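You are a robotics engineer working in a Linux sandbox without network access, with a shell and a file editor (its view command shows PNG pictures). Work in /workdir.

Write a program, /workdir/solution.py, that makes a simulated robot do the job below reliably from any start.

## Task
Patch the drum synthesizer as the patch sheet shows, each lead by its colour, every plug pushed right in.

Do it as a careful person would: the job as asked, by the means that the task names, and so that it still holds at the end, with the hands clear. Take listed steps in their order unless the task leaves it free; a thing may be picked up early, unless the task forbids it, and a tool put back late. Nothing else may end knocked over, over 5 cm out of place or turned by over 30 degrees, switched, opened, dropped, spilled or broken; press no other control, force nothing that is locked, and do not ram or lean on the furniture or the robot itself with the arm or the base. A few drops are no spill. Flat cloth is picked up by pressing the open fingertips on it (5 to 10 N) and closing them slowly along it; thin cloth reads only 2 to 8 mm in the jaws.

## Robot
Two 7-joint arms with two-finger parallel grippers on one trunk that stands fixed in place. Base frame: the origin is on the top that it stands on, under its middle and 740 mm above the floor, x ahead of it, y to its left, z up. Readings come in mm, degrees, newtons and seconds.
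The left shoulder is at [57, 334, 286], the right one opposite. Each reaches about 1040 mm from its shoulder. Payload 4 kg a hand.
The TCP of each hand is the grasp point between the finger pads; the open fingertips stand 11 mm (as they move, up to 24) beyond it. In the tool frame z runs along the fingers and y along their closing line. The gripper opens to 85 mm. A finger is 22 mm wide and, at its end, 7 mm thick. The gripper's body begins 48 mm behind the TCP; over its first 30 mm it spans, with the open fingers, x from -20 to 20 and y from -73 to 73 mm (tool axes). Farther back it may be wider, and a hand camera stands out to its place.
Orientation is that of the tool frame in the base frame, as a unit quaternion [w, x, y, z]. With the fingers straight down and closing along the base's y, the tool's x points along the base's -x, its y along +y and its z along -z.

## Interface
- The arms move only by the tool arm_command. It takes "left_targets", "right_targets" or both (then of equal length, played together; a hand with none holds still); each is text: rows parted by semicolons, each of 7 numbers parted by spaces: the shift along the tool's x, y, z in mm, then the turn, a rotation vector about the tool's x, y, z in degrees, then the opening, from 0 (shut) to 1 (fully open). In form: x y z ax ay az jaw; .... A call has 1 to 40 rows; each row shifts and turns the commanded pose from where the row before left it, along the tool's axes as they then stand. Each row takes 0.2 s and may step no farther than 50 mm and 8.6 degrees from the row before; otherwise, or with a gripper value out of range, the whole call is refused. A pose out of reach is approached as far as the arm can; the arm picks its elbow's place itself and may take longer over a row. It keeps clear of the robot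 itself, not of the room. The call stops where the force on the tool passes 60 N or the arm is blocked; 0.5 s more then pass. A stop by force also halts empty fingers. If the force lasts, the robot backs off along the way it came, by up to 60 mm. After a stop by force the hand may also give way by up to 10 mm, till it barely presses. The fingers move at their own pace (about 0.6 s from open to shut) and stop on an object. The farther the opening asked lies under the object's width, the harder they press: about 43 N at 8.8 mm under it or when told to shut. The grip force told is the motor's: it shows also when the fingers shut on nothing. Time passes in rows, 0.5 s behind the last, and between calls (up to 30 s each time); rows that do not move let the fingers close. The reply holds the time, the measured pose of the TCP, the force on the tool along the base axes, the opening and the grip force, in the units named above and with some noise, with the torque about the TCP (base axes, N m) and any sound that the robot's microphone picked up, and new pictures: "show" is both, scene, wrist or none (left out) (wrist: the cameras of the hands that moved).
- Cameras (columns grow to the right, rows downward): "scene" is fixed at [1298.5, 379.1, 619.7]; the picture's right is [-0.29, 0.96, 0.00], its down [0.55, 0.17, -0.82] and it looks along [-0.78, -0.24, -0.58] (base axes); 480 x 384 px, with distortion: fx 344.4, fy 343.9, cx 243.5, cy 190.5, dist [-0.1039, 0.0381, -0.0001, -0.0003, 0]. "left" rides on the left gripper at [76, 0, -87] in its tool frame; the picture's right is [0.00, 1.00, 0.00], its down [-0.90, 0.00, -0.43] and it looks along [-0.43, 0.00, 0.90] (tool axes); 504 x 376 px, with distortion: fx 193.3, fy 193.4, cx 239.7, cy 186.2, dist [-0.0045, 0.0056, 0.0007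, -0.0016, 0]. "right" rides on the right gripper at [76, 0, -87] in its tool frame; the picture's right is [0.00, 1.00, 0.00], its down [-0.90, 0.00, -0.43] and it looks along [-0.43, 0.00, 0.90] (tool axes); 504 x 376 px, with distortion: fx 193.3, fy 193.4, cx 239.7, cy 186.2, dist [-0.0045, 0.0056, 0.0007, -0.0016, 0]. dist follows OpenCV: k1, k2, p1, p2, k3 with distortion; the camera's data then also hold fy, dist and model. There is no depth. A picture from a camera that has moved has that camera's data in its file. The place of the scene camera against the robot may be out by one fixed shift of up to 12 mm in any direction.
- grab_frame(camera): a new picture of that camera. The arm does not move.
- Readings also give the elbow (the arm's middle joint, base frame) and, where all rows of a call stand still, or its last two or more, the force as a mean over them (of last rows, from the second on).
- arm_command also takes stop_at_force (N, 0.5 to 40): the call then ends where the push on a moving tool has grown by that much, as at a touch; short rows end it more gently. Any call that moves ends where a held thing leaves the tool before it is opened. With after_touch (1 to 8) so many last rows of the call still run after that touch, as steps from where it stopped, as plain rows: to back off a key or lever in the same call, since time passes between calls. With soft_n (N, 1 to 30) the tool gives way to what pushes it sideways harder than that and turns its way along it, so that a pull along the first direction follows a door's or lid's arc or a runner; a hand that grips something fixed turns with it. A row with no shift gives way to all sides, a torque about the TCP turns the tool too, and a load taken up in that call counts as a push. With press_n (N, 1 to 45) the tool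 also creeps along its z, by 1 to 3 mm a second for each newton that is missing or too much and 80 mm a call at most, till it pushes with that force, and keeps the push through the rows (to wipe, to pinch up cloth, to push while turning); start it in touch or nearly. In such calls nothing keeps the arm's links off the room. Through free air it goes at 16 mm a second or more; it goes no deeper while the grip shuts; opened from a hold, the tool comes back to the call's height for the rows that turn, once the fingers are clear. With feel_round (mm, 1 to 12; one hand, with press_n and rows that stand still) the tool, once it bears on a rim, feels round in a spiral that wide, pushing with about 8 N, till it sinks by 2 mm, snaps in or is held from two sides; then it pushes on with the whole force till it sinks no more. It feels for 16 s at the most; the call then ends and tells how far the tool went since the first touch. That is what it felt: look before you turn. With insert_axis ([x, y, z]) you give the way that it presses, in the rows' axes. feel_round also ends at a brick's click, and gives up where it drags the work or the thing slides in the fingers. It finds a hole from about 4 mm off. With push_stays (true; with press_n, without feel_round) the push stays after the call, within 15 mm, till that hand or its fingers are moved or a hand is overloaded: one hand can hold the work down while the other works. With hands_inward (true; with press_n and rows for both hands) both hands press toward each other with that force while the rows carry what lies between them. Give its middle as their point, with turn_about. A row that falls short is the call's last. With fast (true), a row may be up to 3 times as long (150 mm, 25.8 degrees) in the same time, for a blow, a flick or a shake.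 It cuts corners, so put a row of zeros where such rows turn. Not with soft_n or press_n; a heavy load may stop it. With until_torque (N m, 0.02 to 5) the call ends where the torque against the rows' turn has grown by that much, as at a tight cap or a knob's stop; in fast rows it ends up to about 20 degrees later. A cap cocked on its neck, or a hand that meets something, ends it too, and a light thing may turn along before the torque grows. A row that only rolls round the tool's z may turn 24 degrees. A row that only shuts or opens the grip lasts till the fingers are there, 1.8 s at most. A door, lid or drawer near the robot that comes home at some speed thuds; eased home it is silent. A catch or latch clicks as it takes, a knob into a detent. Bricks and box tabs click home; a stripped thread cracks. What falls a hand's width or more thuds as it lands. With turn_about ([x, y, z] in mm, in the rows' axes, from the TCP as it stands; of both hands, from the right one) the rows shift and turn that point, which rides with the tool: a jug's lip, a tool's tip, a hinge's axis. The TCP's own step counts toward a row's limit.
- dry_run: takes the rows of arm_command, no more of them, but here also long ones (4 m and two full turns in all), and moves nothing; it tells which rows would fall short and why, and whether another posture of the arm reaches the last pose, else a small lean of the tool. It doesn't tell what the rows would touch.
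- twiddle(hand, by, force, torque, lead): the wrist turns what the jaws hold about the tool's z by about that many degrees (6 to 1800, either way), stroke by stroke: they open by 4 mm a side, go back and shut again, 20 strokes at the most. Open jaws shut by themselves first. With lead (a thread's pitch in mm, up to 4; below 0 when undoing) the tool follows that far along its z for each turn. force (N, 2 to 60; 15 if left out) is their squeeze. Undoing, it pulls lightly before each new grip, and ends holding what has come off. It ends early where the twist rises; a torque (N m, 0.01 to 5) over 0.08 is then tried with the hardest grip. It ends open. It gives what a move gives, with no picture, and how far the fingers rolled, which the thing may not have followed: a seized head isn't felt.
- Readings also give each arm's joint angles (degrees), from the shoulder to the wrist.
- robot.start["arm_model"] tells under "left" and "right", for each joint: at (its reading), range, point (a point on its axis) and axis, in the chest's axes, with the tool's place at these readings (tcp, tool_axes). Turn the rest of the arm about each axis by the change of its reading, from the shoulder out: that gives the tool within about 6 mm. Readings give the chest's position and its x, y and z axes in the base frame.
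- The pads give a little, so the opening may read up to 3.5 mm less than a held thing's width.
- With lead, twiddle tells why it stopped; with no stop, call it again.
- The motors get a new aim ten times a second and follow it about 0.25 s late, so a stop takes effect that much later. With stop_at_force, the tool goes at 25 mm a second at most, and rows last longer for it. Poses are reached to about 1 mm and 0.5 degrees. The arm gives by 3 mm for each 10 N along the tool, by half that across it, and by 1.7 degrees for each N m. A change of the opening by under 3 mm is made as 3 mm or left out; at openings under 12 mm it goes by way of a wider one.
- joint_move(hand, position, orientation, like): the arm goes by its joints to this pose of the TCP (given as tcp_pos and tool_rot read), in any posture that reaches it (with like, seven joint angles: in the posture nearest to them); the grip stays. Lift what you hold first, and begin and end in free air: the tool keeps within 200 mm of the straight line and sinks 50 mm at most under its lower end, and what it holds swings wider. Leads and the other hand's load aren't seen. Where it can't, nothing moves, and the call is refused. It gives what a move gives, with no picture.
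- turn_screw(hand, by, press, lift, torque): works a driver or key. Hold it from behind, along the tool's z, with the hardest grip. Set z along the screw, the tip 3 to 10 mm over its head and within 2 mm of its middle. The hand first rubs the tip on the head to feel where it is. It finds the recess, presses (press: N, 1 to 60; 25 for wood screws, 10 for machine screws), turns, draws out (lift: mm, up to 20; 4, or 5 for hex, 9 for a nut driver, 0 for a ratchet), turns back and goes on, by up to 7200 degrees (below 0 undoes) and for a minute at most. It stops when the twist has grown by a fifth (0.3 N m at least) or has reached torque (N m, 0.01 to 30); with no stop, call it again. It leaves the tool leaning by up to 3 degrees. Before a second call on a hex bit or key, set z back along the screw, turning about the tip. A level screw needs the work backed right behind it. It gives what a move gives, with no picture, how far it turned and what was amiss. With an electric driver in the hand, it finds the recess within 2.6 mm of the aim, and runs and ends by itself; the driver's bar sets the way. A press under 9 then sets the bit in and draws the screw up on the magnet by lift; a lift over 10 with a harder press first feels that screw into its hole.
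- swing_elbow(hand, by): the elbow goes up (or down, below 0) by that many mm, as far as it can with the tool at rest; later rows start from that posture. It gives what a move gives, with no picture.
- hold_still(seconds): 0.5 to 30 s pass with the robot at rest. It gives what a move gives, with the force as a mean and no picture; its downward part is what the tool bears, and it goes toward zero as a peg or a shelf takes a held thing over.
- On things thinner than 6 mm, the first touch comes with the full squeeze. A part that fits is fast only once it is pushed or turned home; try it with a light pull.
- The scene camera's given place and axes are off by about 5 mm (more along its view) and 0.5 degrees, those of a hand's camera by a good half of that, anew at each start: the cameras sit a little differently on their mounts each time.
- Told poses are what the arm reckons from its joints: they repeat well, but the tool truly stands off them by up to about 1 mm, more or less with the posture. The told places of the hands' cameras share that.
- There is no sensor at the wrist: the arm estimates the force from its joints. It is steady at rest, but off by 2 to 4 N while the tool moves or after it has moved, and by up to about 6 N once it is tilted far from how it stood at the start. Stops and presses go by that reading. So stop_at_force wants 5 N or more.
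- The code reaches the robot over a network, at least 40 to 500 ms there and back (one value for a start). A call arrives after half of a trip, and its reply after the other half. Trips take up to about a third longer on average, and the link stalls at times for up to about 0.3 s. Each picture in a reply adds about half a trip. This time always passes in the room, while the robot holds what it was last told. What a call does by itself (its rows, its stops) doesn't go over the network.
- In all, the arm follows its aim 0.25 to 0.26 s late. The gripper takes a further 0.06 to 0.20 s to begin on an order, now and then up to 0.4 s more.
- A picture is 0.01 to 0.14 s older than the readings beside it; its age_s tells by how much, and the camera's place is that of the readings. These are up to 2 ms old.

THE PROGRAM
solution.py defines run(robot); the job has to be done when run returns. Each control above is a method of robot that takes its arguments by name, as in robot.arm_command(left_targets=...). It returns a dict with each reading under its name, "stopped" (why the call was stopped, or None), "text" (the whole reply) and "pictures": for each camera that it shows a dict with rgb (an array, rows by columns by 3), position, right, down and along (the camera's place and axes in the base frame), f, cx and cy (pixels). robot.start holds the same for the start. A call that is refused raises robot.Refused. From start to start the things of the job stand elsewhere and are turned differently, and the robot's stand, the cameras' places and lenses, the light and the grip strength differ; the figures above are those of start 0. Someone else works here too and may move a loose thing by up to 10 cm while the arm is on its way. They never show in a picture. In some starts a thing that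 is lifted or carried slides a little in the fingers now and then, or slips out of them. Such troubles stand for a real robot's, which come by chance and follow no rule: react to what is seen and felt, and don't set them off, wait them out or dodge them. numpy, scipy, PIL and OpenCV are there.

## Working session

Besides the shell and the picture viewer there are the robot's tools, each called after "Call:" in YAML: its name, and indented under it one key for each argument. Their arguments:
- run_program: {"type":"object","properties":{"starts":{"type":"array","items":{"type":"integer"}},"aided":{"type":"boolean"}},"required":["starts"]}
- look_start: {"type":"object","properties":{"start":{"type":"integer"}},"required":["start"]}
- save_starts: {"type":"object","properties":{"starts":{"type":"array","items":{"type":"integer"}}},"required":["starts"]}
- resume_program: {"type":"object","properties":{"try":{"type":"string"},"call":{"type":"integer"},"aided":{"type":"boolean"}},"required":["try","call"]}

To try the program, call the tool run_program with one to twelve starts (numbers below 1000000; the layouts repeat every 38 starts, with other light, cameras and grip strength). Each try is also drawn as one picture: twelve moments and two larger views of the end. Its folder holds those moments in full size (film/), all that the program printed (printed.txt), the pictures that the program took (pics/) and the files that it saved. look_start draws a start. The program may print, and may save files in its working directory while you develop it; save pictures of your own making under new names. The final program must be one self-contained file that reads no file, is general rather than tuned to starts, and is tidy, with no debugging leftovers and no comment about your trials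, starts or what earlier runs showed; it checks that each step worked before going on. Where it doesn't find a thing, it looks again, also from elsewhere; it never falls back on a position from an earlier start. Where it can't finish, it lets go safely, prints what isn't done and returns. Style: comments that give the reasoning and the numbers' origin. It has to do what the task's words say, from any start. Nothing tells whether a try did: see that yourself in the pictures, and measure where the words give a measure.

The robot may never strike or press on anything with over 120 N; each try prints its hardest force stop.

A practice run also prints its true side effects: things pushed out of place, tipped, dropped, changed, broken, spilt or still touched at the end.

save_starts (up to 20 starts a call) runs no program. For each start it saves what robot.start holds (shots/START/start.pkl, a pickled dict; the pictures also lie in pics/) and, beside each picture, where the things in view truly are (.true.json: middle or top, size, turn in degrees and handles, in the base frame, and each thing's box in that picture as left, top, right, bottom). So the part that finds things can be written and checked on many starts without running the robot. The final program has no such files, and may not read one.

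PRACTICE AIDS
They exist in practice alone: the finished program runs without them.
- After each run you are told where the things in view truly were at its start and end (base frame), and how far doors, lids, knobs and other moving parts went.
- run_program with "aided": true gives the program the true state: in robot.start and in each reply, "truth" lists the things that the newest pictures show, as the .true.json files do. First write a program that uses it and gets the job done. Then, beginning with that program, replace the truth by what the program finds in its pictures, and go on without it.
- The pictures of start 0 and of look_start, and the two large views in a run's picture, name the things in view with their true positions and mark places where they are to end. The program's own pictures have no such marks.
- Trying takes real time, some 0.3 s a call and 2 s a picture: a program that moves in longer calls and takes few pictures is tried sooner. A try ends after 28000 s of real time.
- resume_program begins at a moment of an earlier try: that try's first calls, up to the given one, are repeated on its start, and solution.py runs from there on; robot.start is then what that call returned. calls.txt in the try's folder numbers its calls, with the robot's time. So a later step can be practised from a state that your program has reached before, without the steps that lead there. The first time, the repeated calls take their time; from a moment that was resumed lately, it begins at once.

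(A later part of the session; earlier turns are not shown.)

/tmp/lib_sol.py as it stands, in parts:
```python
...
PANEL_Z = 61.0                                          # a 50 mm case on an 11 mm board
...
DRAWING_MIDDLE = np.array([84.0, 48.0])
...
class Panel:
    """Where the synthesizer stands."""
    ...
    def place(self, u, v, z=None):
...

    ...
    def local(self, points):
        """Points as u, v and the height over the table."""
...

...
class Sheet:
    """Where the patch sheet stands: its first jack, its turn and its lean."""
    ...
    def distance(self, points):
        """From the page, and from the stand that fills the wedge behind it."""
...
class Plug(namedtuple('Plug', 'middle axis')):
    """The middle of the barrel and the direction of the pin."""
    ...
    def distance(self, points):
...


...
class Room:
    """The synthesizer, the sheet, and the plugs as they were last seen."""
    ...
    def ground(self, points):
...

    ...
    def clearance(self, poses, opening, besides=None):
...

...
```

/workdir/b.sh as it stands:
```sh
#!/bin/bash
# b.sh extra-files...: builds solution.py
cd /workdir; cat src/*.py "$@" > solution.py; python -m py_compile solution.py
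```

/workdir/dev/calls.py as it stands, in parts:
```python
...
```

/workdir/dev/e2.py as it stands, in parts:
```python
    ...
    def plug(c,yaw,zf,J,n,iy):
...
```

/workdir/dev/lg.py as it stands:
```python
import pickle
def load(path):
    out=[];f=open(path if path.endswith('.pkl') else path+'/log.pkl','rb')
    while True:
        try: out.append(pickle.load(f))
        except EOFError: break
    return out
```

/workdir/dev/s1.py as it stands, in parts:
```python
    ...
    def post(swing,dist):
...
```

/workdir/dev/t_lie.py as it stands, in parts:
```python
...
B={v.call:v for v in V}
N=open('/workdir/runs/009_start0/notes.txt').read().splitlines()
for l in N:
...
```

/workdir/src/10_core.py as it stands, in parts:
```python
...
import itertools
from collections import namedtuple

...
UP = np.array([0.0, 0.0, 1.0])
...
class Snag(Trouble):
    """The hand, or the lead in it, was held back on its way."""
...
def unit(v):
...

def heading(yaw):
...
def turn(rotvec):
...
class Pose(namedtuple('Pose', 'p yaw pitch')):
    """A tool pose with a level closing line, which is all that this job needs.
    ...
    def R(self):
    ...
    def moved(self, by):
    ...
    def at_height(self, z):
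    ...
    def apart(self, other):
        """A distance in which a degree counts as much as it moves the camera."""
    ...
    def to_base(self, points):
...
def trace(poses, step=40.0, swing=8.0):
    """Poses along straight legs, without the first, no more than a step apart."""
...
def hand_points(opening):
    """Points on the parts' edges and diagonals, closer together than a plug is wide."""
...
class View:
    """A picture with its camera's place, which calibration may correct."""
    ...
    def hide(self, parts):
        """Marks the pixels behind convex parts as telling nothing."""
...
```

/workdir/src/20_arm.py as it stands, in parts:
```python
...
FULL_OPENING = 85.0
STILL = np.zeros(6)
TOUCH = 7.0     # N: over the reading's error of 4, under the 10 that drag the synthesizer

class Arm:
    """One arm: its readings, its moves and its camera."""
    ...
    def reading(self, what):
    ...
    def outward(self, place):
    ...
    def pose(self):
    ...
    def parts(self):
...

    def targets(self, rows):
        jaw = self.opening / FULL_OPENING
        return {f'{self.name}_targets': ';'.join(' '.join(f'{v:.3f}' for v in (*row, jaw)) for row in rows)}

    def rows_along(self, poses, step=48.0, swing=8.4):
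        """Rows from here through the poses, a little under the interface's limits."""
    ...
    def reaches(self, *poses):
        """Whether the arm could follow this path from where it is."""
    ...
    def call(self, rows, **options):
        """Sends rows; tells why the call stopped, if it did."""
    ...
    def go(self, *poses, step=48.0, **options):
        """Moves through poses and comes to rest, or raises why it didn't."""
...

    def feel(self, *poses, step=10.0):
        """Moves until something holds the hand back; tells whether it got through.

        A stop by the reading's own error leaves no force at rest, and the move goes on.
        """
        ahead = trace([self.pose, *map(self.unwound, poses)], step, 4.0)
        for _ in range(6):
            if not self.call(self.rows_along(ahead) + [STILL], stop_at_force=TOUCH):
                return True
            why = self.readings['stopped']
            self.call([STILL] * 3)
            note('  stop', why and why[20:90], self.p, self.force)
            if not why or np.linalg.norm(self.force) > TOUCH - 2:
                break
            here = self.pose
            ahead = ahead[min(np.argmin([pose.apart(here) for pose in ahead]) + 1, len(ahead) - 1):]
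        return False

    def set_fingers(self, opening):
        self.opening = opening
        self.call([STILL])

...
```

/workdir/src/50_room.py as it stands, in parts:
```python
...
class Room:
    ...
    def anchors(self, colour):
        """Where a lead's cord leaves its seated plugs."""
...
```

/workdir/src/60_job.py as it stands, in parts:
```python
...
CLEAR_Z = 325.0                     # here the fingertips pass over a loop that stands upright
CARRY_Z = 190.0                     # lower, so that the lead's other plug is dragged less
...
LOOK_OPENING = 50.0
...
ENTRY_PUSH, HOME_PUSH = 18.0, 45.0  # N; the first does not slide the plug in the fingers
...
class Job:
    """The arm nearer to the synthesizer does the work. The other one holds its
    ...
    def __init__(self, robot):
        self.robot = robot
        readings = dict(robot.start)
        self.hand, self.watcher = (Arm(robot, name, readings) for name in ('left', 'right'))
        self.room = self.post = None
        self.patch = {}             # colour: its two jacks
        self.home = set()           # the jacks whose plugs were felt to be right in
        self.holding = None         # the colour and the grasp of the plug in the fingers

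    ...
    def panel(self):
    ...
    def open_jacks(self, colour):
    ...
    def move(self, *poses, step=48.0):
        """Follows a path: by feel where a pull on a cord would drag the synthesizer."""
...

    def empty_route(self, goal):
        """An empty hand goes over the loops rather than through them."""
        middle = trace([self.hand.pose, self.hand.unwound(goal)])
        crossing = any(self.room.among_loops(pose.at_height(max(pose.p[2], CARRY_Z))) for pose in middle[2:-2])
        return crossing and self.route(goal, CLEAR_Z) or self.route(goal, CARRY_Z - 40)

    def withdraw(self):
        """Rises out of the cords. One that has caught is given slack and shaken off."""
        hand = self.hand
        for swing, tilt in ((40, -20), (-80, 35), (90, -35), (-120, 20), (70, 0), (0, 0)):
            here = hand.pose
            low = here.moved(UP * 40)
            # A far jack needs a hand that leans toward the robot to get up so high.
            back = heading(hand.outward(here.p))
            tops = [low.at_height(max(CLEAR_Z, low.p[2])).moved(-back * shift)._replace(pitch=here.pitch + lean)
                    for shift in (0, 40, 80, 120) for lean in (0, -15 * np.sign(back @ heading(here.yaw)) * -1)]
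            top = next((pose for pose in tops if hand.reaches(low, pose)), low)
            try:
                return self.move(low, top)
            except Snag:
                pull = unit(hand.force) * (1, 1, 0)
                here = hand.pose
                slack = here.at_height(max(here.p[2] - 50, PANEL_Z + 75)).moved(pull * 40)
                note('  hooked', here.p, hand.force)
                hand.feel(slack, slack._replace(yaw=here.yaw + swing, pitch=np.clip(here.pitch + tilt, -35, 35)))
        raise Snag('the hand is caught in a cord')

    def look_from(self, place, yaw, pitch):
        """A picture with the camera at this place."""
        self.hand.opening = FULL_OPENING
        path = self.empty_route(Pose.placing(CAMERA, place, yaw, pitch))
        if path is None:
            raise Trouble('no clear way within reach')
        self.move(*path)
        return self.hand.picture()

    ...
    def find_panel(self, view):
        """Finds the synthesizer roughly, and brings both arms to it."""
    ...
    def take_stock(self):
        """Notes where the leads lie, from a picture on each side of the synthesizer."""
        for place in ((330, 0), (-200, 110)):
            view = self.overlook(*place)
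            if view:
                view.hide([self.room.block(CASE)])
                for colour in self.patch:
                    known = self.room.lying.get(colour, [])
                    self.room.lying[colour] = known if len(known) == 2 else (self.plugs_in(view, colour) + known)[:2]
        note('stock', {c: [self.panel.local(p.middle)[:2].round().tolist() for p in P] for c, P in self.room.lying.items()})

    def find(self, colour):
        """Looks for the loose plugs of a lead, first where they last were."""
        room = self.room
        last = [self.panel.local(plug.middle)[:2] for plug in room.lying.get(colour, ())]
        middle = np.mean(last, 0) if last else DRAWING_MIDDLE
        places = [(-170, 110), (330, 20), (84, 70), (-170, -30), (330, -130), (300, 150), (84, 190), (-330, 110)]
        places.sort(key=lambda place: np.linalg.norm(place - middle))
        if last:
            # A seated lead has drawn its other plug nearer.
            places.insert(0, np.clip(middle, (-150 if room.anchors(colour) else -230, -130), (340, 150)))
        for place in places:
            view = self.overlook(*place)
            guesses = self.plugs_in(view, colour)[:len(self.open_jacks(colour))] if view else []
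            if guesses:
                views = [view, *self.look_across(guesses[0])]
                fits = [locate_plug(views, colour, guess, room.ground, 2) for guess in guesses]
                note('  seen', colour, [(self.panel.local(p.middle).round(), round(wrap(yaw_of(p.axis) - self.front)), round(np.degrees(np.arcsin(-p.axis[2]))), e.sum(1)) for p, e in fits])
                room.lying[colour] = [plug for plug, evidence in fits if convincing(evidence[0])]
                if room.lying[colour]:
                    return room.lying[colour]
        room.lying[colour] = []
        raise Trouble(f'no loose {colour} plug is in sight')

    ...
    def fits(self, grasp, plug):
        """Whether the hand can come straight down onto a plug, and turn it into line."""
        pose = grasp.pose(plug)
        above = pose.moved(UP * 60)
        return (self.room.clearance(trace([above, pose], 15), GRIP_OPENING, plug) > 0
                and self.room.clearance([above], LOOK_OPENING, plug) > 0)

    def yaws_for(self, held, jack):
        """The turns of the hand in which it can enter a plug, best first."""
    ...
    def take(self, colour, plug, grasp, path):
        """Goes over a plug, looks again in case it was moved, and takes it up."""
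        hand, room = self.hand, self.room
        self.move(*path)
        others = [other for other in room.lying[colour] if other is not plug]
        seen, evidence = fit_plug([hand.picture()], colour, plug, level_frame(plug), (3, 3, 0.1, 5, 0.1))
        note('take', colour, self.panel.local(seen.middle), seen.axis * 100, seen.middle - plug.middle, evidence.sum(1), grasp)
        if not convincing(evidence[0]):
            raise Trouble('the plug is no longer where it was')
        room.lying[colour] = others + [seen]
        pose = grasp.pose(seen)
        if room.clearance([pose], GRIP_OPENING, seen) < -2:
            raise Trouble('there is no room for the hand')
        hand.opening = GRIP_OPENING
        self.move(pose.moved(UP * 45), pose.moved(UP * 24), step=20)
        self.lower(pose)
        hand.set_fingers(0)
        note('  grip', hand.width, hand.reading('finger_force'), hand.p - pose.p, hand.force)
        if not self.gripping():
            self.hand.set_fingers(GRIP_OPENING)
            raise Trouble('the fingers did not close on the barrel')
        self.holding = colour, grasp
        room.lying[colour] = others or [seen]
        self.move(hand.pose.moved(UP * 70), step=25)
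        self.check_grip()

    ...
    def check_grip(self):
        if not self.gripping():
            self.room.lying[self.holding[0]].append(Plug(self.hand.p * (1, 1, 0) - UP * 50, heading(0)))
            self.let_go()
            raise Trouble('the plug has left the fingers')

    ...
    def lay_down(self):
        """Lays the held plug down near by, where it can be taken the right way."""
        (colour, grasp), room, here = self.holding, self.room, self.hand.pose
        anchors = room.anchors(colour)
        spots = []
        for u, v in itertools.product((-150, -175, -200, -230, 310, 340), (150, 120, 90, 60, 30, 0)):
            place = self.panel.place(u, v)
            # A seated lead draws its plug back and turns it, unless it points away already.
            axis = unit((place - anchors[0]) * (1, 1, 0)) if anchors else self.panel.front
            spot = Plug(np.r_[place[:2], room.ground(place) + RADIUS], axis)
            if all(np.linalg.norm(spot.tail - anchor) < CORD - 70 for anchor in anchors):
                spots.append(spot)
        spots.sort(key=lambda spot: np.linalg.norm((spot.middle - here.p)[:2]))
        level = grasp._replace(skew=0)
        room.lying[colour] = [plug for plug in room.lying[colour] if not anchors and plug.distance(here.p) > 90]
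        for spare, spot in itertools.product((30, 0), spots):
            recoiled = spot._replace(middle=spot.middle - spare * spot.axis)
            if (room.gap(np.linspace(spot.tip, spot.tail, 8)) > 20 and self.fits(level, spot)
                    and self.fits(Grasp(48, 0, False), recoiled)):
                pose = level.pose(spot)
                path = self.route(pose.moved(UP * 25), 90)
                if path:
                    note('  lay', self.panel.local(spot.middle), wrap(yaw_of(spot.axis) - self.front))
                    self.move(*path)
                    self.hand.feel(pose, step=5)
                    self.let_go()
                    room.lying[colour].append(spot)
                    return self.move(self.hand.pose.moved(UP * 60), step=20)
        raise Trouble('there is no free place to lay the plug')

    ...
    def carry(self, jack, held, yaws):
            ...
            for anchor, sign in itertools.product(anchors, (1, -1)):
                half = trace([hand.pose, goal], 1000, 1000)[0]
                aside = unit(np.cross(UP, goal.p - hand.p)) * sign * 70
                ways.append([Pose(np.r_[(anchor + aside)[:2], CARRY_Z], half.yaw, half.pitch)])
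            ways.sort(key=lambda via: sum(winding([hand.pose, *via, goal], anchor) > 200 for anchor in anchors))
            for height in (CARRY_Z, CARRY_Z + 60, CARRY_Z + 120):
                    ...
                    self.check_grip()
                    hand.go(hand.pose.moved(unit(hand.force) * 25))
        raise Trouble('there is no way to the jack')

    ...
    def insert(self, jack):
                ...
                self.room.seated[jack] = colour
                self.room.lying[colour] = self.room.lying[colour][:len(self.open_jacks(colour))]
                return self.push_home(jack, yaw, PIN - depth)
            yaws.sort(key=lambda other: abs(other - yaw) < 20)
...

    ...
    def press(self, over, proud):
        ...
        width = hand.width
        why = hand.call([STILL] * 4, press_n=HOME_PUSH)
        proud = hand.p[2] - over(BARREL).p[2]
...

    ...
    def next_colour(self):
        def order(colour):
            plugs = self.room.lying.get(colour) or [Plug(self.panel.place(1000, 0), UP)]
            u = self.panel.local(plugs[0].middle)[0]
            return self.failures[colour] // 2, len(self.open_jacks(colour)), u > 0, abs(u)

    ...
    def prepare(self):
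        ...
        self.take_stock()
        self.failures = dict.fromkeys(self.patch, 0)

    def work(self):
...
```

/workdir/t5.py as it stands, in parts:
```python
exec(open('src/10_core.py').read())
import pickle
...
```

```bash
cd /workdir && python - <<'E'
s=open('src/20_arm.py').read()
a=s.index('    def feel(');b=s.index('    def set_fingers')
s=s[:a]+'''    def feel(self, *poses, step=10.0):
        """Moves until something holds the hand back; tells whether it got through.

        The reading's own error can stop it too, but not twice at one place.
        """
        ahead, stops = trace([self.pose, *map(self.unwound, poses)], step, 4.0), []
        while why := self.call(self.rows_along(ahead) + [STILL], stop_at_force=TOUCH):
            here = self.pose
            note('  stop', why[17:70], here.p, here.yaw, here.pitch, self.force, 'to', ahead[-1].p)
            if len(stops) == 3 or any(here.apart(stop) < 18 for stop in stops):
                return False
            stops.append(here)
            ahead = ahead[np.argmin([pose.apart(here) for pose in ahead]) + 1:] or ahead[-1:]
        return True

'''+s[b:]
open('src/20_arm.py','w').write(s)

s=open('src/60_job.py').read()
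def rep(a,b):
    global s
    assert s.count(a)==1,(s.count(a),a)
    s=s.replace(a,b)
a=s.index('    def withdraw(');b=s.index('    def look_from')
s=s[:a]+'''    def withdraw(self):
        """Rises out of the cords. One that has caught is given slack and shaken off."""
        hand = self.hand
        for swing, tilt in ((40, -20), (-80, 35), (90, -35), (-120, 20), (70, 0), (0, 0)):
            low = hand.pose.moved(UP * 30)
            # Over a far jack the wrist has to lean toward the robot to get up so high.
            out = heading(hand.outward(low.p))
            leaning = np.clip(low.pitch + 25 * np.sign(out @ heading(low.yaw)), -40, 60)
            tops = [Pose(low.at_height(max(CLEAR_Z, low.p[2])).p - out * back, low.yaw, pitch)
                    for back in (0, 30, 60, 100, 150) for pitch in (low.pitch, leaning)]
            top = next((top for top in tops if self.room.clearance([top], hand.opening) > 0
                        and hand.reaches(low, top)), low)
            try:
                return self.move(low, top)
            except Snag:
                here = hand.pose
                slack = here.moved(0.3 * (self.panel.middle - here.p)).at_height(max(here.p[2] - 50, PANEL_Z + 75))
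                note('  hooked', here.p, hand.force)
                hand.feel(slack, slack._replace(yaw=here.yaw + swing, pitch=np.clip(here.pitch + tilt, -35, 35)))
        raise Snag('the hand is caught in a cord')

'''+s[b:]
rep('''        self.home = set() ''','''        self.whereabouts = {}       # colour: where to look first for its loose plugs
        self.failures = Counter()   # by colour
        self.home = set() ''')
rep('''        self.failures = dict.fromkeys(self.patch, 0)
''','')
rep('''        note('stock',''','''        self.whereabouts = {colour: np.mean([plug.middle for plug in plugs], 0)
                            for colour, plugs in self.room.lying.items() if plugs}
        note('stock',''')
rep('''        last = [self.panel.local(plug.middle)[:2] for plug in room.lying.get(colour, ())]
        middle = np.mean(last, 0) if last else DRAWING_MIDDLE
''','''        middle = self.panel.local(self.whereabouts.get(colour, self.panel.middle))[:2]
''')
rep('''        if last:
            # A seated lead has drawn its other plug nearer.
            places.insert(0, np.clip(middle, (-150 if room.anchors(colour) else -230, -130), (340, 150)))
''','''        # A seated lead has drawn its other plug nearer.
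        places.insert(0, np.clip(middle, (-150 if room.anchors(colour) else -230, -130), (340, 150)))
''')
rep('''                if room.lying[colour]:
                    return''','''                if room.lying[colour]:
                    self.whereabouts[colour] = room.lying[colour][-1].middle
                    return''')
rep('''        room.lying[colour] = others or [seen]
''','''        room.lying[colour] = []
''')
rep('''            self.room.lying[self.holding[0]].append(Plug(self.hand.p * (1, 1, 0) - UP * 50, heading(0)))
''','''            self.whereabouts[self.holding[0]] = self.hand.p
''')
rep('''        room.lying[colour] = [plug for plug in room.lying[colour] if not anchors and plug.distance(here.p) > 90]
''','')
rep('''                    room.lying[colour].append(spot)
''','''                    self.whereabouts[colour] = spot.middle
''')
rep('''                half = trace([hand.pose, goal], 1000, 1000)[0]
                aside = unit(np.cross(UP, goal.p - hand.p)) * sign * 70
                ways.append([Pose(np.r_[(anchor + aside)[:2], CARRY_Z], half.yaw, half.pitch)])
''','''                aside = anchor + unit(np.cross(UP, goal.p - hand.p)) * sign * 70
                ways.append([Pose(aside, *np.mean([hand.pose[1:], goal[1:]], 0))])
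''')
rep('''                    hand.go(hand.pose.moved(unit(hand.force) * 25))
''','''                    hand.feel(hand.pose.moved(unit((path[0].p - hand.p) * (1, 1, 0) + UP) * 30))
''')
rep('''                self.room.lying[colour] = self.room.lying[colour][:len(self.open_jacks(colour))]
''','')
rep('''            plugs = self.room.lying.get(colour) or [Plug(self.panel.place(1000, 0), UP)]
            u = self.panel.local(plugs[0].middle)[0]
''','''            u = self.panel.local(self.whereabouts.get(colour, self.panel.place(1000, 0)))[0]
''')
open('src/60_job.py','w').write(s)
s=open('src/10_core.py').read()
s=s.replace('import namedtuple','import Counter, namedtuple')
open('src/10_core.py','w').write(s)
E
cat > dev/rec.py <<'E'


import pickle as _pk, time as _tm, traceback as _tb, base64 as _b64, zlib as _zl
_R=[None]
def note(*a):
    def f(x):
        if isinstance(x,(float,np.floating)): return '%.2f'%x
        return str(x).replace('array','').replace('\n',' ').replace('np.float64','')
    r=_R[0];print('#%d %.0fs'%(r.n,r.t) if r else '',*[f(x) for x in a],flush=True)
class _Rec:
    def __init__(s,robot):
        s._r=robot;s.start=robot.start;s.Refused=robot.Refused;s._f=open('log.pkl','wb');s._put('start',{},robot.start);s.n=0;s.t=0;_R[0]=s
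    def _put(s,n,k,r): _pk.dump((n,k,r),s._f);s._f.flush()
    def __getattr__(s,n):
        f=getattr(s._r,n)
        def g(**k):
            s.n+=1
            try: r=f(**k)
            except s.Refused as e: s._put(n,k,{'refused':str(e)});raise
            s.t=r.get('time',s.t);s._put(n,k,r);return r
        return g
def _pan(p): return (p.origin.tolist(),float(p.yaw))
def _dump(j):
    r=j.room
    return dict(panel=_pan(r.panel),board=_pan(r.board),sheet=(r.sheet.origin.tolist(),float(r.sheet.yaw),float(r.sheet.lean)),seated=dict(r.seated),
      lying={c:[(p.middle.tolist(),p.axis.tolist()) for p in P] for c,P in r.lying.items()},post=(j.post.p.tolist(),float(j.post.yaw),float(j.post.pitch)),
      patch=j.patch,where={c:p.tolist() for c,p in j.whereabouts.items()},failures=dict(j.failures),home=sorted(j.home),
      arms=[(a.name,a.mount.tolist(),a.gains.tolist(),float(a.opening)) for a in (j.hand,j.watcher)])
def _load(j,d):
    r=j.room=Room(Panel(*d['panel']));r.board=Panel(*d['board']);r.sheet=Sheet(*d['sheet']);r.seated=d['seated']
    r.lying={c:[Plug(np.array(a),np.array(b)) for a,b in P] for c,P in d['lying'].items()};j.post=Pose(np.array(d['post'][0]),*d['post'][1:])
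    j.patch=d['patch'];j.whereabouts={c:np.array(p) for c,p in d['where'].items()};j.failures.update(d['failures']);j.home=set(d['home'])
    for a,(n,m,g,o) in zip((j.hand,j.watcher),d['arms']): a.mount=np.array(m);a.gains=np.array(g,np.float32);a.opening=o
_STATE=None
_plug_one=Job.plug_one
def _po(j,colour):
    open('states.txt','a').write('%d %s %r\n'%(_R[0].n,colour,_dump(j)));note('=== step',colour)
    return _plug_one(j,colour)
Job.plug_one=_po
_prep=Job.prepare
Job.prepare=lambda j:_load(j,_STATE) if _STATE else _prep(j)
_run=run
def run(robot):
    np.set_printoptions(precision=1,suppress=True,linewidth=250)
    import sys,io
    out=sys.stdout;sys.stdout=open('notes.txt','w')
    t=_tm.time();c=_tm.process_time()
    try: _run(_Rec(robot))
    except Exception: print(_tb.format_exc())
    finally:
        sys.stdout.close();sys.stdout=out;lines=open('notes.txt').read().splitlines()
        print(sum('TROUBLE' in l for l in lines),'troubles;',' / '.join(l for l in lines if not l.startswith('#'))[-400:],'; real %.0f cpu %.0f'%(_tm.time()-t,_tm.process_time()-c))
E
cat > dev/off.py <<'E'
"""offline helpers"""
import sys,glob,pickle,json,numpy as np
sys.path.insert(0,'/workdir/dev')
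from lg import load
src=''.join(open(f).read() for f in sorted(glob.glob('/workdir/src/*.py')))
open('/tmp/lib_sol.py','w').write(src)
exec(compile(src,'/tmp/lib_sol.py','exec'))
def note(*a): pass
np.set_printoptions(precision=1,suppress=True,linewidth=200)
class Fake:
    class Refused(Exception): pass
    def __init__(s,start): s.start=start
def shot(n): return pickle.load(open(f'/workdir/shots/{n}/start.pkl','rb'))
def states(run): return [(int(l.split(' ',2)[0]),l.split(' ',2)[1],eval(l.split(' ',2)[2])) for l in open(f'/workdir/runs/{run}/states.txt')]
def views_of(run):
    """start, {call: view}, room; calibrated as the run was"""
    L=load('/workdir/runs/'+run);rd=dict(L[0][2]);arms={n:Arm(Fake(L[0][2]),n,rd) for n in ('left','right')};out={}
    d=states(run)[0][2];cal={n:(np.array(g,np.float32),np.array(m)) for n,m,g,o in d['arms']}
    for i,(n,k,r) in enumerate(L):
        if n=='dry_run' or 'refused' in r: continue
        rd.update(r)
        if n=='grab_frame':
            c=k['camera'];v=View(c,r['pictures'][c],*cal.get(c,()));v.call=i;v.truth=r.get('truth');v.rd=dict(rd)
            if c in arms: v.hide(arms[c].parts())
            out[i]=v
    room=Room(Panel(*d['panel']));room.sheet=Sheet(*d['sheet'])
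    return L[0][2],out,room
def notes(run): return open(f'/workdir/runs/{run}/notes.txt').read().splitlines()
E
cat > dev/mock.py <<'E'
"""kinematic mock for shaking out exceptions: perception replaced by made-up plugs"""
exec(open('/workdir/dev/off.py').read())
def note(*a): print(*[str(x)[:60] for x in a][:6])
st=shot(0)
class Mock:
    class Refused(Exception): pass
    def __init__(s): s.start=st;s.rd={k:v for k,v in st.items() if k.startswith(('left','right'))};s.t=0
    def out(s,**k): return dict(s.rd,text='',stopped=None,**k)
    def dry_run(s,**k): return {'text':'ok'}
    def arm_command(s,**k):
        n='left' if 'left_targets' in k else 'right'
        p=np.array(s.rd[n+'_tcp_pos'],float);R=Rotation.from_quat(s.rd[n+'_tool_rot'],scalar_first=True).as_matrix()
        rows=np.array([r.split() for r in k[n+'_targets'].split(';')],float);assert len(rows)<=40
        for r in rows:
            assert np.linalg.norm(r[:3])<=50 and np.linalg.norm(r[3:6])<=8.6,r
            p=p+R@r[:3];R=R@turn(r[3:6]);s.t+=max(0.2,np.linalg.norm(r[:3])/25 if 'stop_at_force' in k else 0)
        s.t+=0.5
        if 'feel_round' in k: p[2]-=20
        elif 'press_n' in k: p[2]=61+28+24
        if k.get('stop_at_force') and rows[0,2]>1.5 and abs(rows[-1,6]*85-10.5)<.1: p[2]=61+28+24
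        s.rd[n+'_tcp_pos']=p;s.rd[n+'_tool_rot']=Rotation.from_matrix(R).as_quat(scalar_first=True);s.rd[n+'_gripper_width']=rows[-1,6]*85 or 14
        return s.out()
    def joint_move(s,hand,position,orientation,like): s.rd[hand+'_tcp_pos']=position;s.rd[hand+'_tool_rot']=orientation;return s.out()
    def grab_frame(s,camera): return s.out(pictures=st['pictures'])
m=Mock();j=Job(m);j.find_panel(View('scene',st['pictures']['scene']));P=j.panel
j.room.sheet=Sheet(P.place(-200,-270,165),P.yaw,30)
j.patch={'red':[(0,0),(1,0)],'blue':[(1,2),(2,0)],'yellow':[(1,1),(3,0)],'green':[(2,1),(3,1)],'white':[(0,1),(2,3)],'purple':[(2,2),(3,3)]}
S={'red':[[269,-134],[287,-191]],'white':[[390,64],[415,9]],'yellow':[[-276,145],[-238,99]],'blue':[[-87,99],[-125,145]],'green':[[-162,99],[-200,145]],'purple':[[-351,145],[-313,99]]}
def mk(u,v,a=0): p=P.place(u,v);return Plug(np.r_[p[:2],j.room.ground(p)+7],heading(j.front+a))
def search_plugs(view,c,g): return [mk(*x) for x in S[c]] if not j.room.anchors(c) else [mk(-105,60,-70) if S[c][0][0]<0 else mk(303,-139,114)]
def fit_plug(views,c,g,*a): return g,np.ones((len(views),8))
j.take_stock();j.work();print(len(j.home),m.t)
E
time python dev/mock.py > /tmp/m.txt; tail -50 /tmp/m.txt | cut -c1-200
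```

```text
take purple [-118.3   66.3   18. ] [-38.5 -92.3   0. ] [0. 0. 0.] [8.]
  grip 14.0 0.0 [-0. -0. -0.] [0. 0. 0.]
  carry (3, 3) -164.97997987038707 190.0 0 [np.float64(170.48883430843514)]
  follow 4 [8, 1] [14.  -4.7] -0.5929973983075101 0.10270346863958123
  held purple [0. 0. 0.] [0. 0.] [[100. 100. 100. 100. 100. 100. 100. 100.]
 [100. 100. 100.  [712.9 152.6 185. ]
  entry (3, 3) -45.99999999999999 [  0.   0. -16.] [-0. -0. -0.] [0. 0. 0.]
  press -0.49945651917067835 10.54 10.54 [-0.  0.] [0. 0. 0.]
  touch -0.49945651917067835 [0. 0. 0.]
  seen red [(array([ 253., -131.,    7.]), 0, 0, array([8., 8.])), (arr
take red [ 253.2 -131.1    7. ] [ 73.6 -67.7   0. ] [0. 0. 0.] [8.]
  grip 14.0 0.0 [-0.  0. -0.] [0. 0. 0.]
  carry (1, 0) -142.1439300084873 190.0 0 []
  follow 4 [3, 2] [13.9 -5. ] -0.5891836315626051 0.12349379857390337
  held red [0. 0. 0.] [ 0. -0.] [[100. 100. 100. 100. 100. 100. 100. 100.]
 [100. 100. 100.  [535.5 164.4 185. ]
  entry (1, 0) -27.0 [ -0.  -0. -16.] [-0.  0. -0.] [0. 0. 0.]
  press -0.49945651917067835 10.54 10.54 [-0. -0.] [0. 0. 0.]
  touch -0.49945651917067835 [0. 0. 0.]
  seen red [(array([ 287., -136.,    7.]), 114, 0, array([8., 8.]))]
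take red [ 287.2 -136.1    7. ] [31.9 94.8  0. ] [0. 0. 0.] [8.]
  grip 14.0 0.0 [-0. -0.  0.] [0. 0. 0.]
  carry (0, 0) -115.97206012440897 190.0 1 [np.float64(12.437435444190584)]
  follow 4 [5, 2] [13.9 -5. ] -0.6054481580286861 0.09384600314219484
  held red [0. 0. 0.] [-0. -0.] [[100. 100. 100. 100. 100. 100. 100. 100.]
 [100. 100. 100.  [497.2 123.3 185. ]
  entry (0, 0) -46.0 [ -0.  -0. -16.] [ 0.  0. -0.] [0. 0. 0.]
  press -0.49945651917067835 10.54 10.54 [-0. -0.] [0. 0. 0.]
  touch -0.49945651917067835 [0. 0. 0.]
  seen white [(array([376.,  66.,   7.]), 0, 0, array([8., 8.])), (array(
take white [376.3  65.9   7. ] [ 73.6 -67.7   0. ] [0. 0. 0.] [8.]
  grip 14.0 0.0 [-0. -0. -0.] [0. 0. 0.]
  carry (2, 3) -137.7338778386898 190.0 0 []
  follow 4 [5, 2] [13.9 -5.2] -0.6179350002170096 0.0825443312233807
  held white [0. 0. 0.] [0. 0.] [[100. 100. 100. 100. 100. 100. 100. 100.]
 [100. 100. 100.  [674.7 112.3 185. ]
  entry (2, 3) -31.999999999999993 [  0.   0. -16.] [ 0. -0. -0.] [0. 0. 0.]
  press -0.49945651917067835 10.54 10.54 [0. 0.] [0. 0. 0.]
  touch -0.49945651917067835 [0. 0. 0.]
  seen white [(array([ 287., -136.,    7.]), 114, 0, array([8., 8.]))]
take white [ 287.1 -136.     7. ] [31.9 94.8  0. ] [0. 0. 0.] [8.]
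  grip 14.0 0.0 [ 0.  0. -0.] [0. 0. 0.]
  carry (0, 1) -115.66708212310067 190.0 1 [np.float64(50.55641126880454)]
  follow 4 [5, 2] [13.9 -5.2] -0.6169481409988862 0.08331878186439418
  held white [0. 0. 0.] [-0. -0.] [[100. 100. 100. 100. 100. 100. 100. 100.]
 [100. 100. 100.  [530.9  92.4 185. ]
  entry (0, 1) -46.00000000000001 [ -0.   0. -16.] [ 0. -0.  0.] [0. 0. 0.]
  press -0.49945651917067835 10.54 10.54 [-0. -0.] [0. 0. 0.]
  touch -0.49945651917067835 [0. 0. 0.]
12 752.0866287366515
real	0m5.851s
user	0m5.730s
sys	0m0.235s
```

```bash
cd /workdir && cat > dev/lim.py <<'E'
_nc=Job.next_colour
Job.next_colour=lambda j:_nc(j) if len(j.room.seated)<2 and sum(j.failures.values())<2 else None
E
./b.sh dev/rec.py dev/lim.py
```

```text
(no output)
```

Call:
run_program:
  starts: [0,19]
  aided: true

```text
start 0: the program ran to its end; ended at 168 s after 100 calls; force stops 0; side effects: none; picture: runs/017_start0/film.png
truly, at the start (base frame, mm): synth lead middle [455.0, 479.0, 3.0]; synth lead plug middle [593.0, 407.0, 7.0], turned 69.0 degrees; synth lead plug middle [564.0, 459.0, 7.0], turned 69.0 degrees; synth lead middle [424.0, 43.0, 14.0]; synth lead plug middle [524.0, -75.0, 18.0], turned 47.0 degrees; synth lead plug middle [517.0, -15.0, 18.0], turned 47.0 degrees; synth lead middle [321.0, -66.0, 14.0]; synth lead plug middle [422.0, -184.0, 18.0], turned 47.0 degrees; synth lead plug middle [414.0, -125.0, 18.0], turned 47.0 degrees; synth lead middle [372.0, -11.0, 14.0]; synth lead plug middle [473.0, -129.0, 18.0], turned 47.0 degrees; synth lead plug middle [465.0, -70.0, 18.0], turned 47.0 degrees; synth lead middle [690.0, 449.0, 3.0]; synth lead plug middle [817.0, 359.0, 7.0], turned 61.0 degrees; synth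 lead plug middle [795.0, 415.0, 7.0], turned 61.0 degrees; synth lead middle [269.0, -120.0, 14.0]
truly, at the end (base frame, mm): synth lead middle [455.0, 479.0, 3.0]; synth lead plug middle [593.0, 407.0, 7.0], turned 69.0 degrees; synth lead plug middle [564.0, 459.0, 7.0], turned 69.0 degrees; synth lead middle [654.0, 177.0, 108.0]; synth lead plug middle [573.0, 205.0, 65.0], turned -61.0 degrees; synth lead plug middle [602.0, 101.0, 65.0], turned -49.0 degrees; synth lead middle [321.0, -66.0, 14.0]; synth lead plug middle [422.0, -184.0, 18.0], turned 47.0 degrees; synth lead plug middle [414.0, -125.0, 18.0], turned 47.0 degrees; synth lead middle [372.0, -11.0, 14.0]; synth lead plug middle [473.0, -129.0, 18.0], turned 47.0 degrees; synth lead plug middle [465.0, -70.0, 18.0], turned 47.0 degrees; synth lead middle [690.0, 449.0, 3.0]; synth lead plug middle [817.0, 359.0, 7.0], turned 61.0 degrees; synth lead plug middle [795.0, 415.0, 7.0], turned 61.0 degrees; synth lead middle [269.0, -120.0, 14.0]
0 troubles; 2 seated 2 home ; real 280 cpu 15

start 19: the program ran to its end; ended at 99 s after 57 calls; force stops 0; side effects: none; picture: runs/017_start19/film.png
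truly, at the start (base frame, mm): synth lead middle [258.0, 543.0, 3.0]; synth lead plug middle [408.0, 504.0, 7.0], turned 81.0 degrees; synth lead plug middle [369.0, 548.0, 7.0], turned 81.0 degrees; synth lead middle [462.0, 132.0, 14.0]; synth lead plug middle [616.0, 117.0, 18.0], turned 91.0 degrees; synth lead plug middle [570.0, 154.0, 18.0], turned 91.0 degrees; synth lead middle [463.0, -18.0, 14.0]; synth lead plug middle [618.0, -33.0, 18.0], turned 91.0 degrees; synth lead plug middle [572.0, 4.0, 18.0], turned 91.0 degrees; synth lead middle [463.0, 57.0, 14.0]; synth lead plug middle [617.0, 42.0, 18.0], turned 91.0 degrees; synth lead plug middle [571.0, 79.0, 18.0], turned 91.0 degrees; synth lead middle [259.0, 629.0, 3.0]; synth lead plug middle [414.0, 624.0, 7.0], turned 95.0 degrees; synth lead plug middle [365.0, 658.0, 7.0], turned 95.0 degrees; synth lead middle [464.0, -93.0, 14.0]
truly, at the end (base frame, mm): synth lead middle [258.0, 543.0, 3.0]; synth lead plug middle [408.0, 504.0, 7.0], turned 81.0 degrees; synth lead plug middle [369.0, 548.0, 7.0], turned 81.0 degrees; synth lead middle [462.0, 132.0, 14.0]; synth lead plug middle [616.0, 117.0, 18.0], turned 91.0 degrees; synth lead plug middle [570.0, 154.0, 18.0], turned 91.0 degrees; synth lead middle [463.0, -18.0, 14.0]; synth lead plug middle [618.0, -33.0, 18.0], turned 91.0 degrees; synth lead plug middle [572.0, 4.0, 18.0], turned 91.0 degrees; synth lead middle [463.0, 57.0, 14.0]; synth lead plug middle [617.0, 42.0, 18.0], turned 91.0 degrees; synth lead plug middle [571.0, 79.0, 18.0], turned 91.0 degrees; synth lead middle [259.0, 629.0, 3.0]; synth lead plug middle [414.0, 624.0, 7.0], turned 95.0 degrees; synth lead plug middle [365.0, 658.0, 7.0], turned 95.0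 degrees; synth lead middle [464.0, -93.0, 14.0]
2 troubles; 0 seated 0 home ; real 101 cpu 15
```

```bash
cd /workdir && cut -c1-330 runs/017_start0/notes.txt; cut -c1-330 runs/017_start19/notes.txt; python dev/calls.py 017_start19 20 60
```

```text
#16 32s panel 0.62 [496.6 123.7  61. ] 46.95 {'left': ([-0.1,  0.2, -1.6, -0.2,  0.1,  0.4]), 'right': ([-1.6, -2.1,  0.9, -0.1, -0.1, -0.1])} 0.11
#25 49s stock {'red': [[270.0, -134.0], [288.0, -191.0]], 'white': [[390.0, 63.0], [416.0, 9.0]], 'yellow': [[-275.0, 146.0], [-238.0, 99.0]], 'blue': [[-86.0, 99.0], [-125.0, 145.0]], 'green': [[-200.0, 145.0], [-162.0, 99.0]], 'purple': [[-351.0, 145.0], [-313.0, 99.0]]}
#25 49s === step blue
#31 56s   seen blue [(([-88.,  99.,  18.]), 2, 0, ([2.6, 2.6], dtype=float32)), (([-126.,  145.,   18.]), -1, 0, ([2.5, 2.3], dtype=float32))]
#35 60s take blue [-87.   99.7  18. ] [ 74.6 -66.6  -0.2] [ 1.1 -0.2 -0. ] [2.5] Grasp(lean=63, skew=20, flipped=False)
#38 64s   grip 14.00 42.7 [ 0.2 -0.6  0.6] [-3.   0.7  1.2]
#41 66s   carry (1, 2) -131.22 190.00 0 []
#46 76s   follow 4 [13, 15] [0.1 0. ] -0.01 0.11
#46 76s   held blue [-0.5  0.4  2. ] [-0.6 -0.1] [[  0.  31.  21.   0.   5.  18. -18.  40.]  [-16. -19.  33.  -8.  16.  33. -46.  38.]] [603.4 103.3 185.2] [   0.2   -1.1 -100. ]
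#49 85s   entry (1, 2) -27.09 [  1.8   1.8 -28.8] [-0.5 -3.2 -0.3] [-0.2  0.6  1.6] heard: snap stopped in row 2 (left hand): it sank and bears again, or is held from two sides; the commanded pose is now the measured one
#54 91s   press -1.70 10.40 11.20 [ 0.8 -0.7] [-5.2  4.8 24. ]  None
#56 93s   touch -0.90 [-2.2  2.2  0.3]
#61 98s === step blue
#67 106s   seen blue [(([-114.,  151.,   26.]), -44, 18, ([2.5, 2.1], dtype=float32))]
#71 109s take blue [-115.   150.5   26.3] [ -2.  -95.4 -30.1] [-0.8 -0.4 -0.1] [2.3] Grasp(lean=63, skew=0, flipped=False)
#74 114s   grip 14.00 42.8 [ 0.3  0.3 -0.3] [-0.6 -0.8  1.8]
#77 117s   carry (2, 0) -137.59 190.00 0 [(109.44591645342896)]
#83 136s   follow 4 [9, 14] [0.3 0.4] -0.03 0.08
#83 136s   held blue [-0.2  0.1 -4.8] [0. 5.] [[  0.  24.  19.   0.  27.  16. -13.  40.]  [-13. -20.  45.  -8.  33.  26. -44.  40.]] [569.7 201.6 185.5] [  5.9   6.2 -99.6]
#86 147s   entry (2, 0) -22.02 [ -0.2   0.1 -18.4] [-0.3 -1.1  0.1] [-0.7  0.2  1.5]  stopped in row 2 (left hand): it sank and bears again, or is held from two sides; the commanded pose is now the measured one
#91 152s   press 8.90 10.40 11.20 [2.2 0.6] [-7.4  1.2 29.2]  None
#93 155s   touch -0.80 [-1.2  0.7  2.9]
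2 seated 2 home
#16 42s panel 0.57 [459.  240.4  61. ] 90.59 {'left': ([-1.2,  1.6, -0.9,  0.1,  0.1,  0.1]), 'right': ([-0.8, -0.6,  0.6, -0.2, -0.1,  0.3])} 0.15
#25 60s stock {'red': [[266.0, -58.0], [311.0, -98.0]], 'white': [[385.0, -51.0], [420.0, -100.0]], 'yellow': [[-275.0, 147.0], [-237.0, 101.0]], 'blue': [[-86.0, 101.0], [-124.0, 147.0]], 'green': [[-200.0, 147.0], [-161.0, 101.0]], 'purple': [[-351.0, 147.0], [-313.0, 100.0]]}
#25 60s === step blue
#31 68s   seen blue [(([-87., 101.,  18.]), 1, 0, ([3. , 2.7], dtype=float32)), (([-125.,  146.,   18.]), 2, 0, ([2.9, 2.7], dtype=float32))]
#35 72s take blue [-86.7 100.5  18. ] [99.9  3.2  0.1] [-0.  -0.1 -0. ] [2.9] Grasp(lean=58, skew=20, flipped=False)
#37 76s   stop (left hand): the arm was blocked (forearm on somethin [549.5 142.7  62.2] 22.37 57.76 [ 1.1  0.1 -1.9] to [543.1 147.8  34. ]
#38 78s   stop (left hand): the arm was blocked (forearm on somethin [548.5 142.1  62.5] 22.31 57.69 [ 1.2  0.6 -2.1] to [543.1 147.8  34. ]
#38 78s TROUBLE blue the hand did not get down
#40 80s === step blue
#46 86s   seen blue [(([-87., 100.,  18.]), 2, 0, ([2.9, 2.7], dtype=float32)), (([-125.,  146.,   18.]), 2, 0, ([2.8, 2.7], dtype=float32))]
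#50 90s take blue [-86.4 100.6  18. ] [99.9  3.8  0.1] [ 0.3  0.1 -0. ] [2.9] Grasp(lean=58, skew=20, flipped=False)
#52 94s   stop (left hand): the arm was blocked (forearm on somethin [549.  141.5  61. ] 22.21 58.01 [ 0.6  0.8 -1.5] to [543.3 148.   34. ]
#53 96s TROUBLE blue the hand did not get down
0 seated 0 home
21 arm_c left 15 51.3 [368. 569. 172.] F [-2. -0.  0.] 85.0   
22 pic left
24 arm_c left 15 59.7 [483.  40. 172.] F [-1.  1. -0.] 85.0   
25 pic left
27 arm_c left 6 64.9 [496. 136. 174.] F [-1.  0.  0.] 85.0   
28 pic left
30 arm_c left 6 67.6 [513.   4. 133.] F [-0. -0. -1.] 85.0   
31 pic left
34 arm_c left 11 71.6 [542. 148.  94.] F [ 1.  0. -1.] 50.3   
35 pic left
36 arm_c left 4 73.2 [544. 147.  59.] F [ 1.  1. -2.] 26.5   
37 arm_c left 6 75.7 [550. 143.  62.] F [ 1.  0. -2.] 26.5  stopped in row 6 (left hand): the arm was blocked (forearm on something outside); the comm 
38 arm_c left 5 78.3 [548. 142.  62.] F [ 1.  1. -2.] 26.5  stopped in row 5 (left hand): the arm was blocked (forearm on something outside); the comm 
40 arm_c left 7 80.4 [548. 142. 325.] F [ 0. -1. -2.] 26.5   
42 arm_c left 9 82.9 [520. 117. 173.] F [-0. -0. -0.] 84.6   
43 pic left
45 arm_c left 6 85.6 [513.   5. 133.] F [ 0. -0.  0.] 84.6   
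46 pic left
49 arm_c left 11 89.6 [542. 149.  94.] F [ 1. -0. -1.] 49.9   
50 pic left
51 arm_c left 4 91.2 [543. 147.  58.] F [-0. -1.  0.] 26.1   
52 arm_c left 6 93.7 [549. 142.  61.] F [ 1.  1. -2.] 26.1  stopped in row 6 (left hand): the arm was blocked (forearm on something outside); the comm 
53 arm_c left 5 95.7 [544. 144.  43.] F [-0.  2.  2.] 26.1   
55 arm_c left 8 98.0 [545. 142. 316.] F [-0.  0. -1.] 26.1   
57 arm_c left 3 99.2 [545. 142. 346.] F [ 0. -0. -1.] 26.1   
```

```bash
cd /workdir && cat > /tmp/a.py <<'E'
exec(open('/workdir/dev/off.py').read())
st,V,room=views_of('017_start19')
L=load('/workdir/runs/017_start19')
print(room.sheet.corners,room.panel.local(room.sheet.corners))
for i in (34,36,37,38,52,53):
    r=L[i][2];a=Arm(Fake(st),'left',r);w=a.p-310*a.R[:,2];e=np.array(r['left_elbow'])
    fore=np.linspace(w,e,30);up=np.linspace(e,a.shoulder,30)
    d=room.sheet.distance(fore)
    print(i,a.p,'wrist',w,room.panel.local(w),'elbow',e,room.panel.local(e),'fore',d.min(),d.argmin(),'up',room.sheet.distance(up).min(),'hand',room.sheet.distance(a.p+hand_points(26)@a.R.T).min(),r['left_joint angles'])
E
python /tmp/a.py; ls runs/017_start19/film
```

```text
[[ 175.1 -149.5  265.3]
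 [ 160.7  276.3  265.3]
 [ 326.7 -144.4    0.7]
 [ 312.4  281.4    0.7]] [[-387.  -287.9  265.3]
 [  38.9 -297.9  265.3]
 [-383.4 -136.2    0.7]
 [  42.5 -146.2    0.7]]
34 [542.3 147.9  93.6] wrist [299.   49.2 258.4] [-189.6 -162.   258.4] elbow [ 65.2 -63.  435. ] [-299.4 -396.9  435. ] fore 71.56120485847295 11 up 102.0816632102559 hand 55.00145493997282 [90.5, 68.4, 63.7, 123.3, -10.5, -3.5, -71.7]
36 [544.  147.   58.8] wrist [300.4  49.6 223.9] [-189.2 -160.6  223.9] elbow [ 74.1 -73.8 403.9] [-310.3 -388.1  403.9] fore 47.76063491428953 13 up 99.7377525293964 hand 39.09481201556777 [89.2, 73.0, 60.5, 122.2, -13.1, -5.9, -73.7]
37 [549.5 142.7  62.2] wrist [304.6  48.8 227.4] [-190.  -156.4  227.4] elbow [ 77.9 -72.  407.9] [-308.5 -384.3  407.9] fore 53.193128517278566 13 up 99.48381922537749 hand 44.89278152602083 [88.6, 72.3, 60.5, 121.7, -14.2, -6.2, -73.8]
38 [548.5 142.1  62.5] wrist [303.3  49.5 228. ] [-189.3 -157.7  228. ] elbow [ 78.9 -72.1 410.9] [-308.6 -383.3  410.9] fore 54.37615032341561 13 up 99.52633551454272 hand 44.09552141566593 [88.6, 72.0, 60.2, 122.0, -14.7, -6.8, -73.2]
52 [549.  141.5  61. ] wrist [303.1  48.3 225.1] [-190.5 -157.9  225.1] elbow [ 79.9 -71.1 411.1] [-307.6 -382.3  411.1] fore 53.35267219266666 13 up 99.4153624165988 hand 42.361152609126954 [88.4, 72.0, 59.5, 121.6, -23.8, -6.6, -64.2]
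53 [544.4 143.9  42.8] wrist [300.7  47.4 208.3] [-191.4 -160.3  208.3] elbow [ 80.  -76.  393.9] [-312.5 -382.2  393.9] fore 39.4488236495637 14 up 98.51369615880034 hand 31.822436190199397 [88.4, 74.3, 58.1, 121.3, -24.8, -6.9, -64.7]
00_0s.png
01_17s.png
02_30s.png
03_42s.png
04_47s.png
05_56s.png
06_63s.png
07_69s.png
08_76s.png
09_90s.png
10_96s.png
11_99s.png
```

View /workdir/runs/017_start19/film.png

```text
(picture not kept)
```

```bash
cd /workdir && cat > dev/elbow.py <<'E'
exec(open('/workdir/dev/off.py').read())
for run in sys.argv[1:]:
    L=load('/workdir/runs/'+run);st=L[0][2];out=[]
    sh=Sheet(*states(run)[0][2]['sheet']) if run>'017' else None
    for i,(n,k,r) in enumerate(L):
        if n in('dry_run','grab_frame') or 'refused' in r or 'right_targets' in k: continue
        a=Arm(Fake(st),'left',r);w=a.p-310*a.R[:,2];e=np.array(r['left_elbow']);s=a.shoulder
        d=np.linalg.norm(w-s);ax=(w-s)/d;al=(421**2-314**2+d*d)/2/d;rad=np.sqrt(max(421**2-al**2,0))
        top=s+al*ax+rad*unit(UP-ax*ax[2])
        out.append('%d:%.0f'%(i,top[2]-e[2])+('/%.0f'%sh.distance(np.linspace(w,e,20)).min() if sh else ''))
    print(run,' '.join(out))
E
python dev/elbow.py 017_start19 017_start0 009_start0 | cut -c1-2500
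```

```text
017_start19 0:10/424 1:10/425 3:10/425 4:2/423 6:3/400 12:-0/369 15:1/268 18:0/385 21:1/363 24:7/287 27:5/297 30:7/298 34:132/71 36:132/48 37:131/54 38:129/55 40:98/257 42:11/309 45:13/294 49:129/73 51:129/49 52:126/54 53:127/39 55:116/244 57:110/268
017_start0 0:24/406 1:24/411 3:23/411 4:1/324 6:3/299 12:-2/363 15:-1/275 18:-2/402 21:-1/294 24:0/317 27:-1/318 30:0/338 34:23/126 36:27/106 37:26/95 38:26/95 39:25/130 42:63/305 47:69/286 48:69/286 49:63/285 50:63/285 52:93/234 53:93/233 54:92/233 55:92/232 56:90/233 57:90/234 58:89/235 59:88/240 61:50/300 63:18/327 66:29/202 70:22/283 72:23/274 73:24/264 74:23/263 75:22/295 78:57/356 79:69/349 84:64/331 85:63/331 86:67/323 87:67/323 89:38/340 90:38/340 91:39/336 92:39/336 93:38/334 94:39/335 95:39/335 96:39/339 98:26/374 100:24/376
009_start0 0:24 1:24 3:23 4:0 6:2 12:-2 15:-1 18:-2 22:-2 25:-1 28:0 31:-2 35:19 37:20 38:18 39:18 40:16 43:37 48:39 49:39 50:29 51:30 52:28 55:13 59:9 61:7 62:6 63:6 64:6 67:36 72:40 73:39 74:33 75:33 76:30 79:9 83:5 85:7 86:6 87:6 88:4 91:76 96:78 97:78 98:65 99:66 100:64 103:21 107:109 109:84 110:83 111:83 112:83 114:8 115:5 116:5 117:11 119:10 123:50 125:55 126:51 127:54 128:63 131:32 136:36 137:36 138:33 139:33 140:31 142:28 144:3 148:26 150:28 151:31 152:31 153:25 156:69 161:72 162:71 163:60 164:61 165:60 168:20 172:117 174:95 175:93 176:93 177:94 179:15 180:9 181:9 182:18 184:14 188:1 190:0 191:1 192:2 193:0 196:113 201:125 202:124 203:115 204:116 205:113 208:19 212:30 214:39 215:40 216:40 217:39 220:33 225:43 226:45 227:55 228:57 229:70 232:98 236:46 238:58 239:59 240:59 241:54 243:91 244:92 245:92 246:90 248:76 252:46 254:57 255:55 256:55 257:54 259:87 260:87 261:87 262:84 264:68 268:41 270:49 271:51 272:51 273:48 275:81 276:83 277:83 278:81 280:67 284:41 286:61 287:60 288:60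 289:57 291:84 292:83 293:84 294:82 296:67 300:42 302:46 303:46 304:46 305:46 307:79 308:79 309:78 310:76 312:61 316:28 318:32 319:34 320:33 321:28 324:60 329:54 330:54 331:56 332:56 333:62 335:66 337:78 341:69 343:69 344:57 345:57 346:57 349:76 354:78 355:76 356:93 357:92 358:95 361:67 365:92 367:95 368:100 369:97 370:86 373:84 378:90 379:90 380:114 381:115 382:113 385:55 389:31 391:27 393:28 419:25 421:28 424:37 427:35 436:29 438:24 440:38 444:16 446:17 447:16 448:15 449:18 452:64 457:76 458:76 459:88 460:88 461:85 463:73 464:74
```

```bash
cd /workdir && python - <<'E'
s=open('src/20_arm.py').read()
s=s.replace('''    def targets(self, rows):''','''    def forearm(self, pose):
        """Points from the wrist to the elbow, with the elbow as high as it can be."""
        wrist = pose.to_base((0, 0, -TOOL_LENGTH))
        span, axis = np.linalg.norm(wrist - self.shoulder), unit(wrist - self.shoulder)
        along = min((UPPER_ARM ** 2 - FOREARM ** 2 + span ** 2) / (2 * span), UPPER_ARM)
        elbow = self.shoulder + along * axis + np.sqrt(UPPER_ARM ** 2 - along ** 2) * unit(UP - axis * axis[2])
        return np.linspace(wrist, elbow, 12)

    def lift_elbow(self):
        """The arm lets its elbow sink when the hand turns; this brings it back up."""
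        lack = self.forearm(self.pose)[-1, 2] - self.reading('elbow')[2]
        if lack > 30:
            with contextlib.suppress(self.robot.Refused):
                self.readings.update(self.robot.swing_elbow(hand=self.name, by=float(lack)))
                note('  elbow', lack, self.forearm(self.pose)[-1, 2] - self.reading('elbow')[2], self.reading('joint angles'))

    def targets(self, rows):''')
s=s.replace('''STILL = np.zeros(6)
''','''UPPER_ARM, FOREARM, TOOL_LENGTH = 421.0, 314.0, 310.0       # between the arm model's joints
STILL = np.zeros(6)
''')
open('src/20_arm.py','w').write(s)
s=open('src/60_job.py').read()
def rep(a,b):
    global s
    assert s.count(a)==1,(s.count(a),a)
    s=s.replace(a,b)
rep('''                and self.room.clearance([above], LOOK_OPENING, plug) > 0)
''','''                and self.room.clearance([above], LOOK_OPENING, plug) > 0
                and self.room.sheet.distance(self.hand.forearm(pose)).min() > 65)
''')
rep('''    def empty_route(''','''    def come_down(self, path):
        """Follows a route with the elbow raised for its last leg, to pass over the sheet."""
        self.move(*path[:-1])
        self.hand.lift_elbow()
        self.move(path[-1])

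    def empty_route(''')
rep('''        self.move(*path)
        others =''','''        self.come_down(path)
        others =''')
rep('''                    self.move(*path)
                    self.hand.feel(pose, step=5)''','''                    self.come_down(path)
                    self.hand.feel(pose, step=5)''')
rep("press_n=HOME_PUSH)","press_n=HOME_PUSH)")
rep("hand.call([STILL] * 4, press_n","hand.call([STILL] * 8, press_n")
open('src/60_job.py','w').write(s)
E
sed -i 's/    def grab_frame(s,camera)/    def swing_elbow(s,**k): return s.out()\n    def grab_frame(s,camera)/' dev/mock.py; python dev/mock.py | tail -1; ./b.sh dev/rec.py
```

```text
12 769.8857334704808
```

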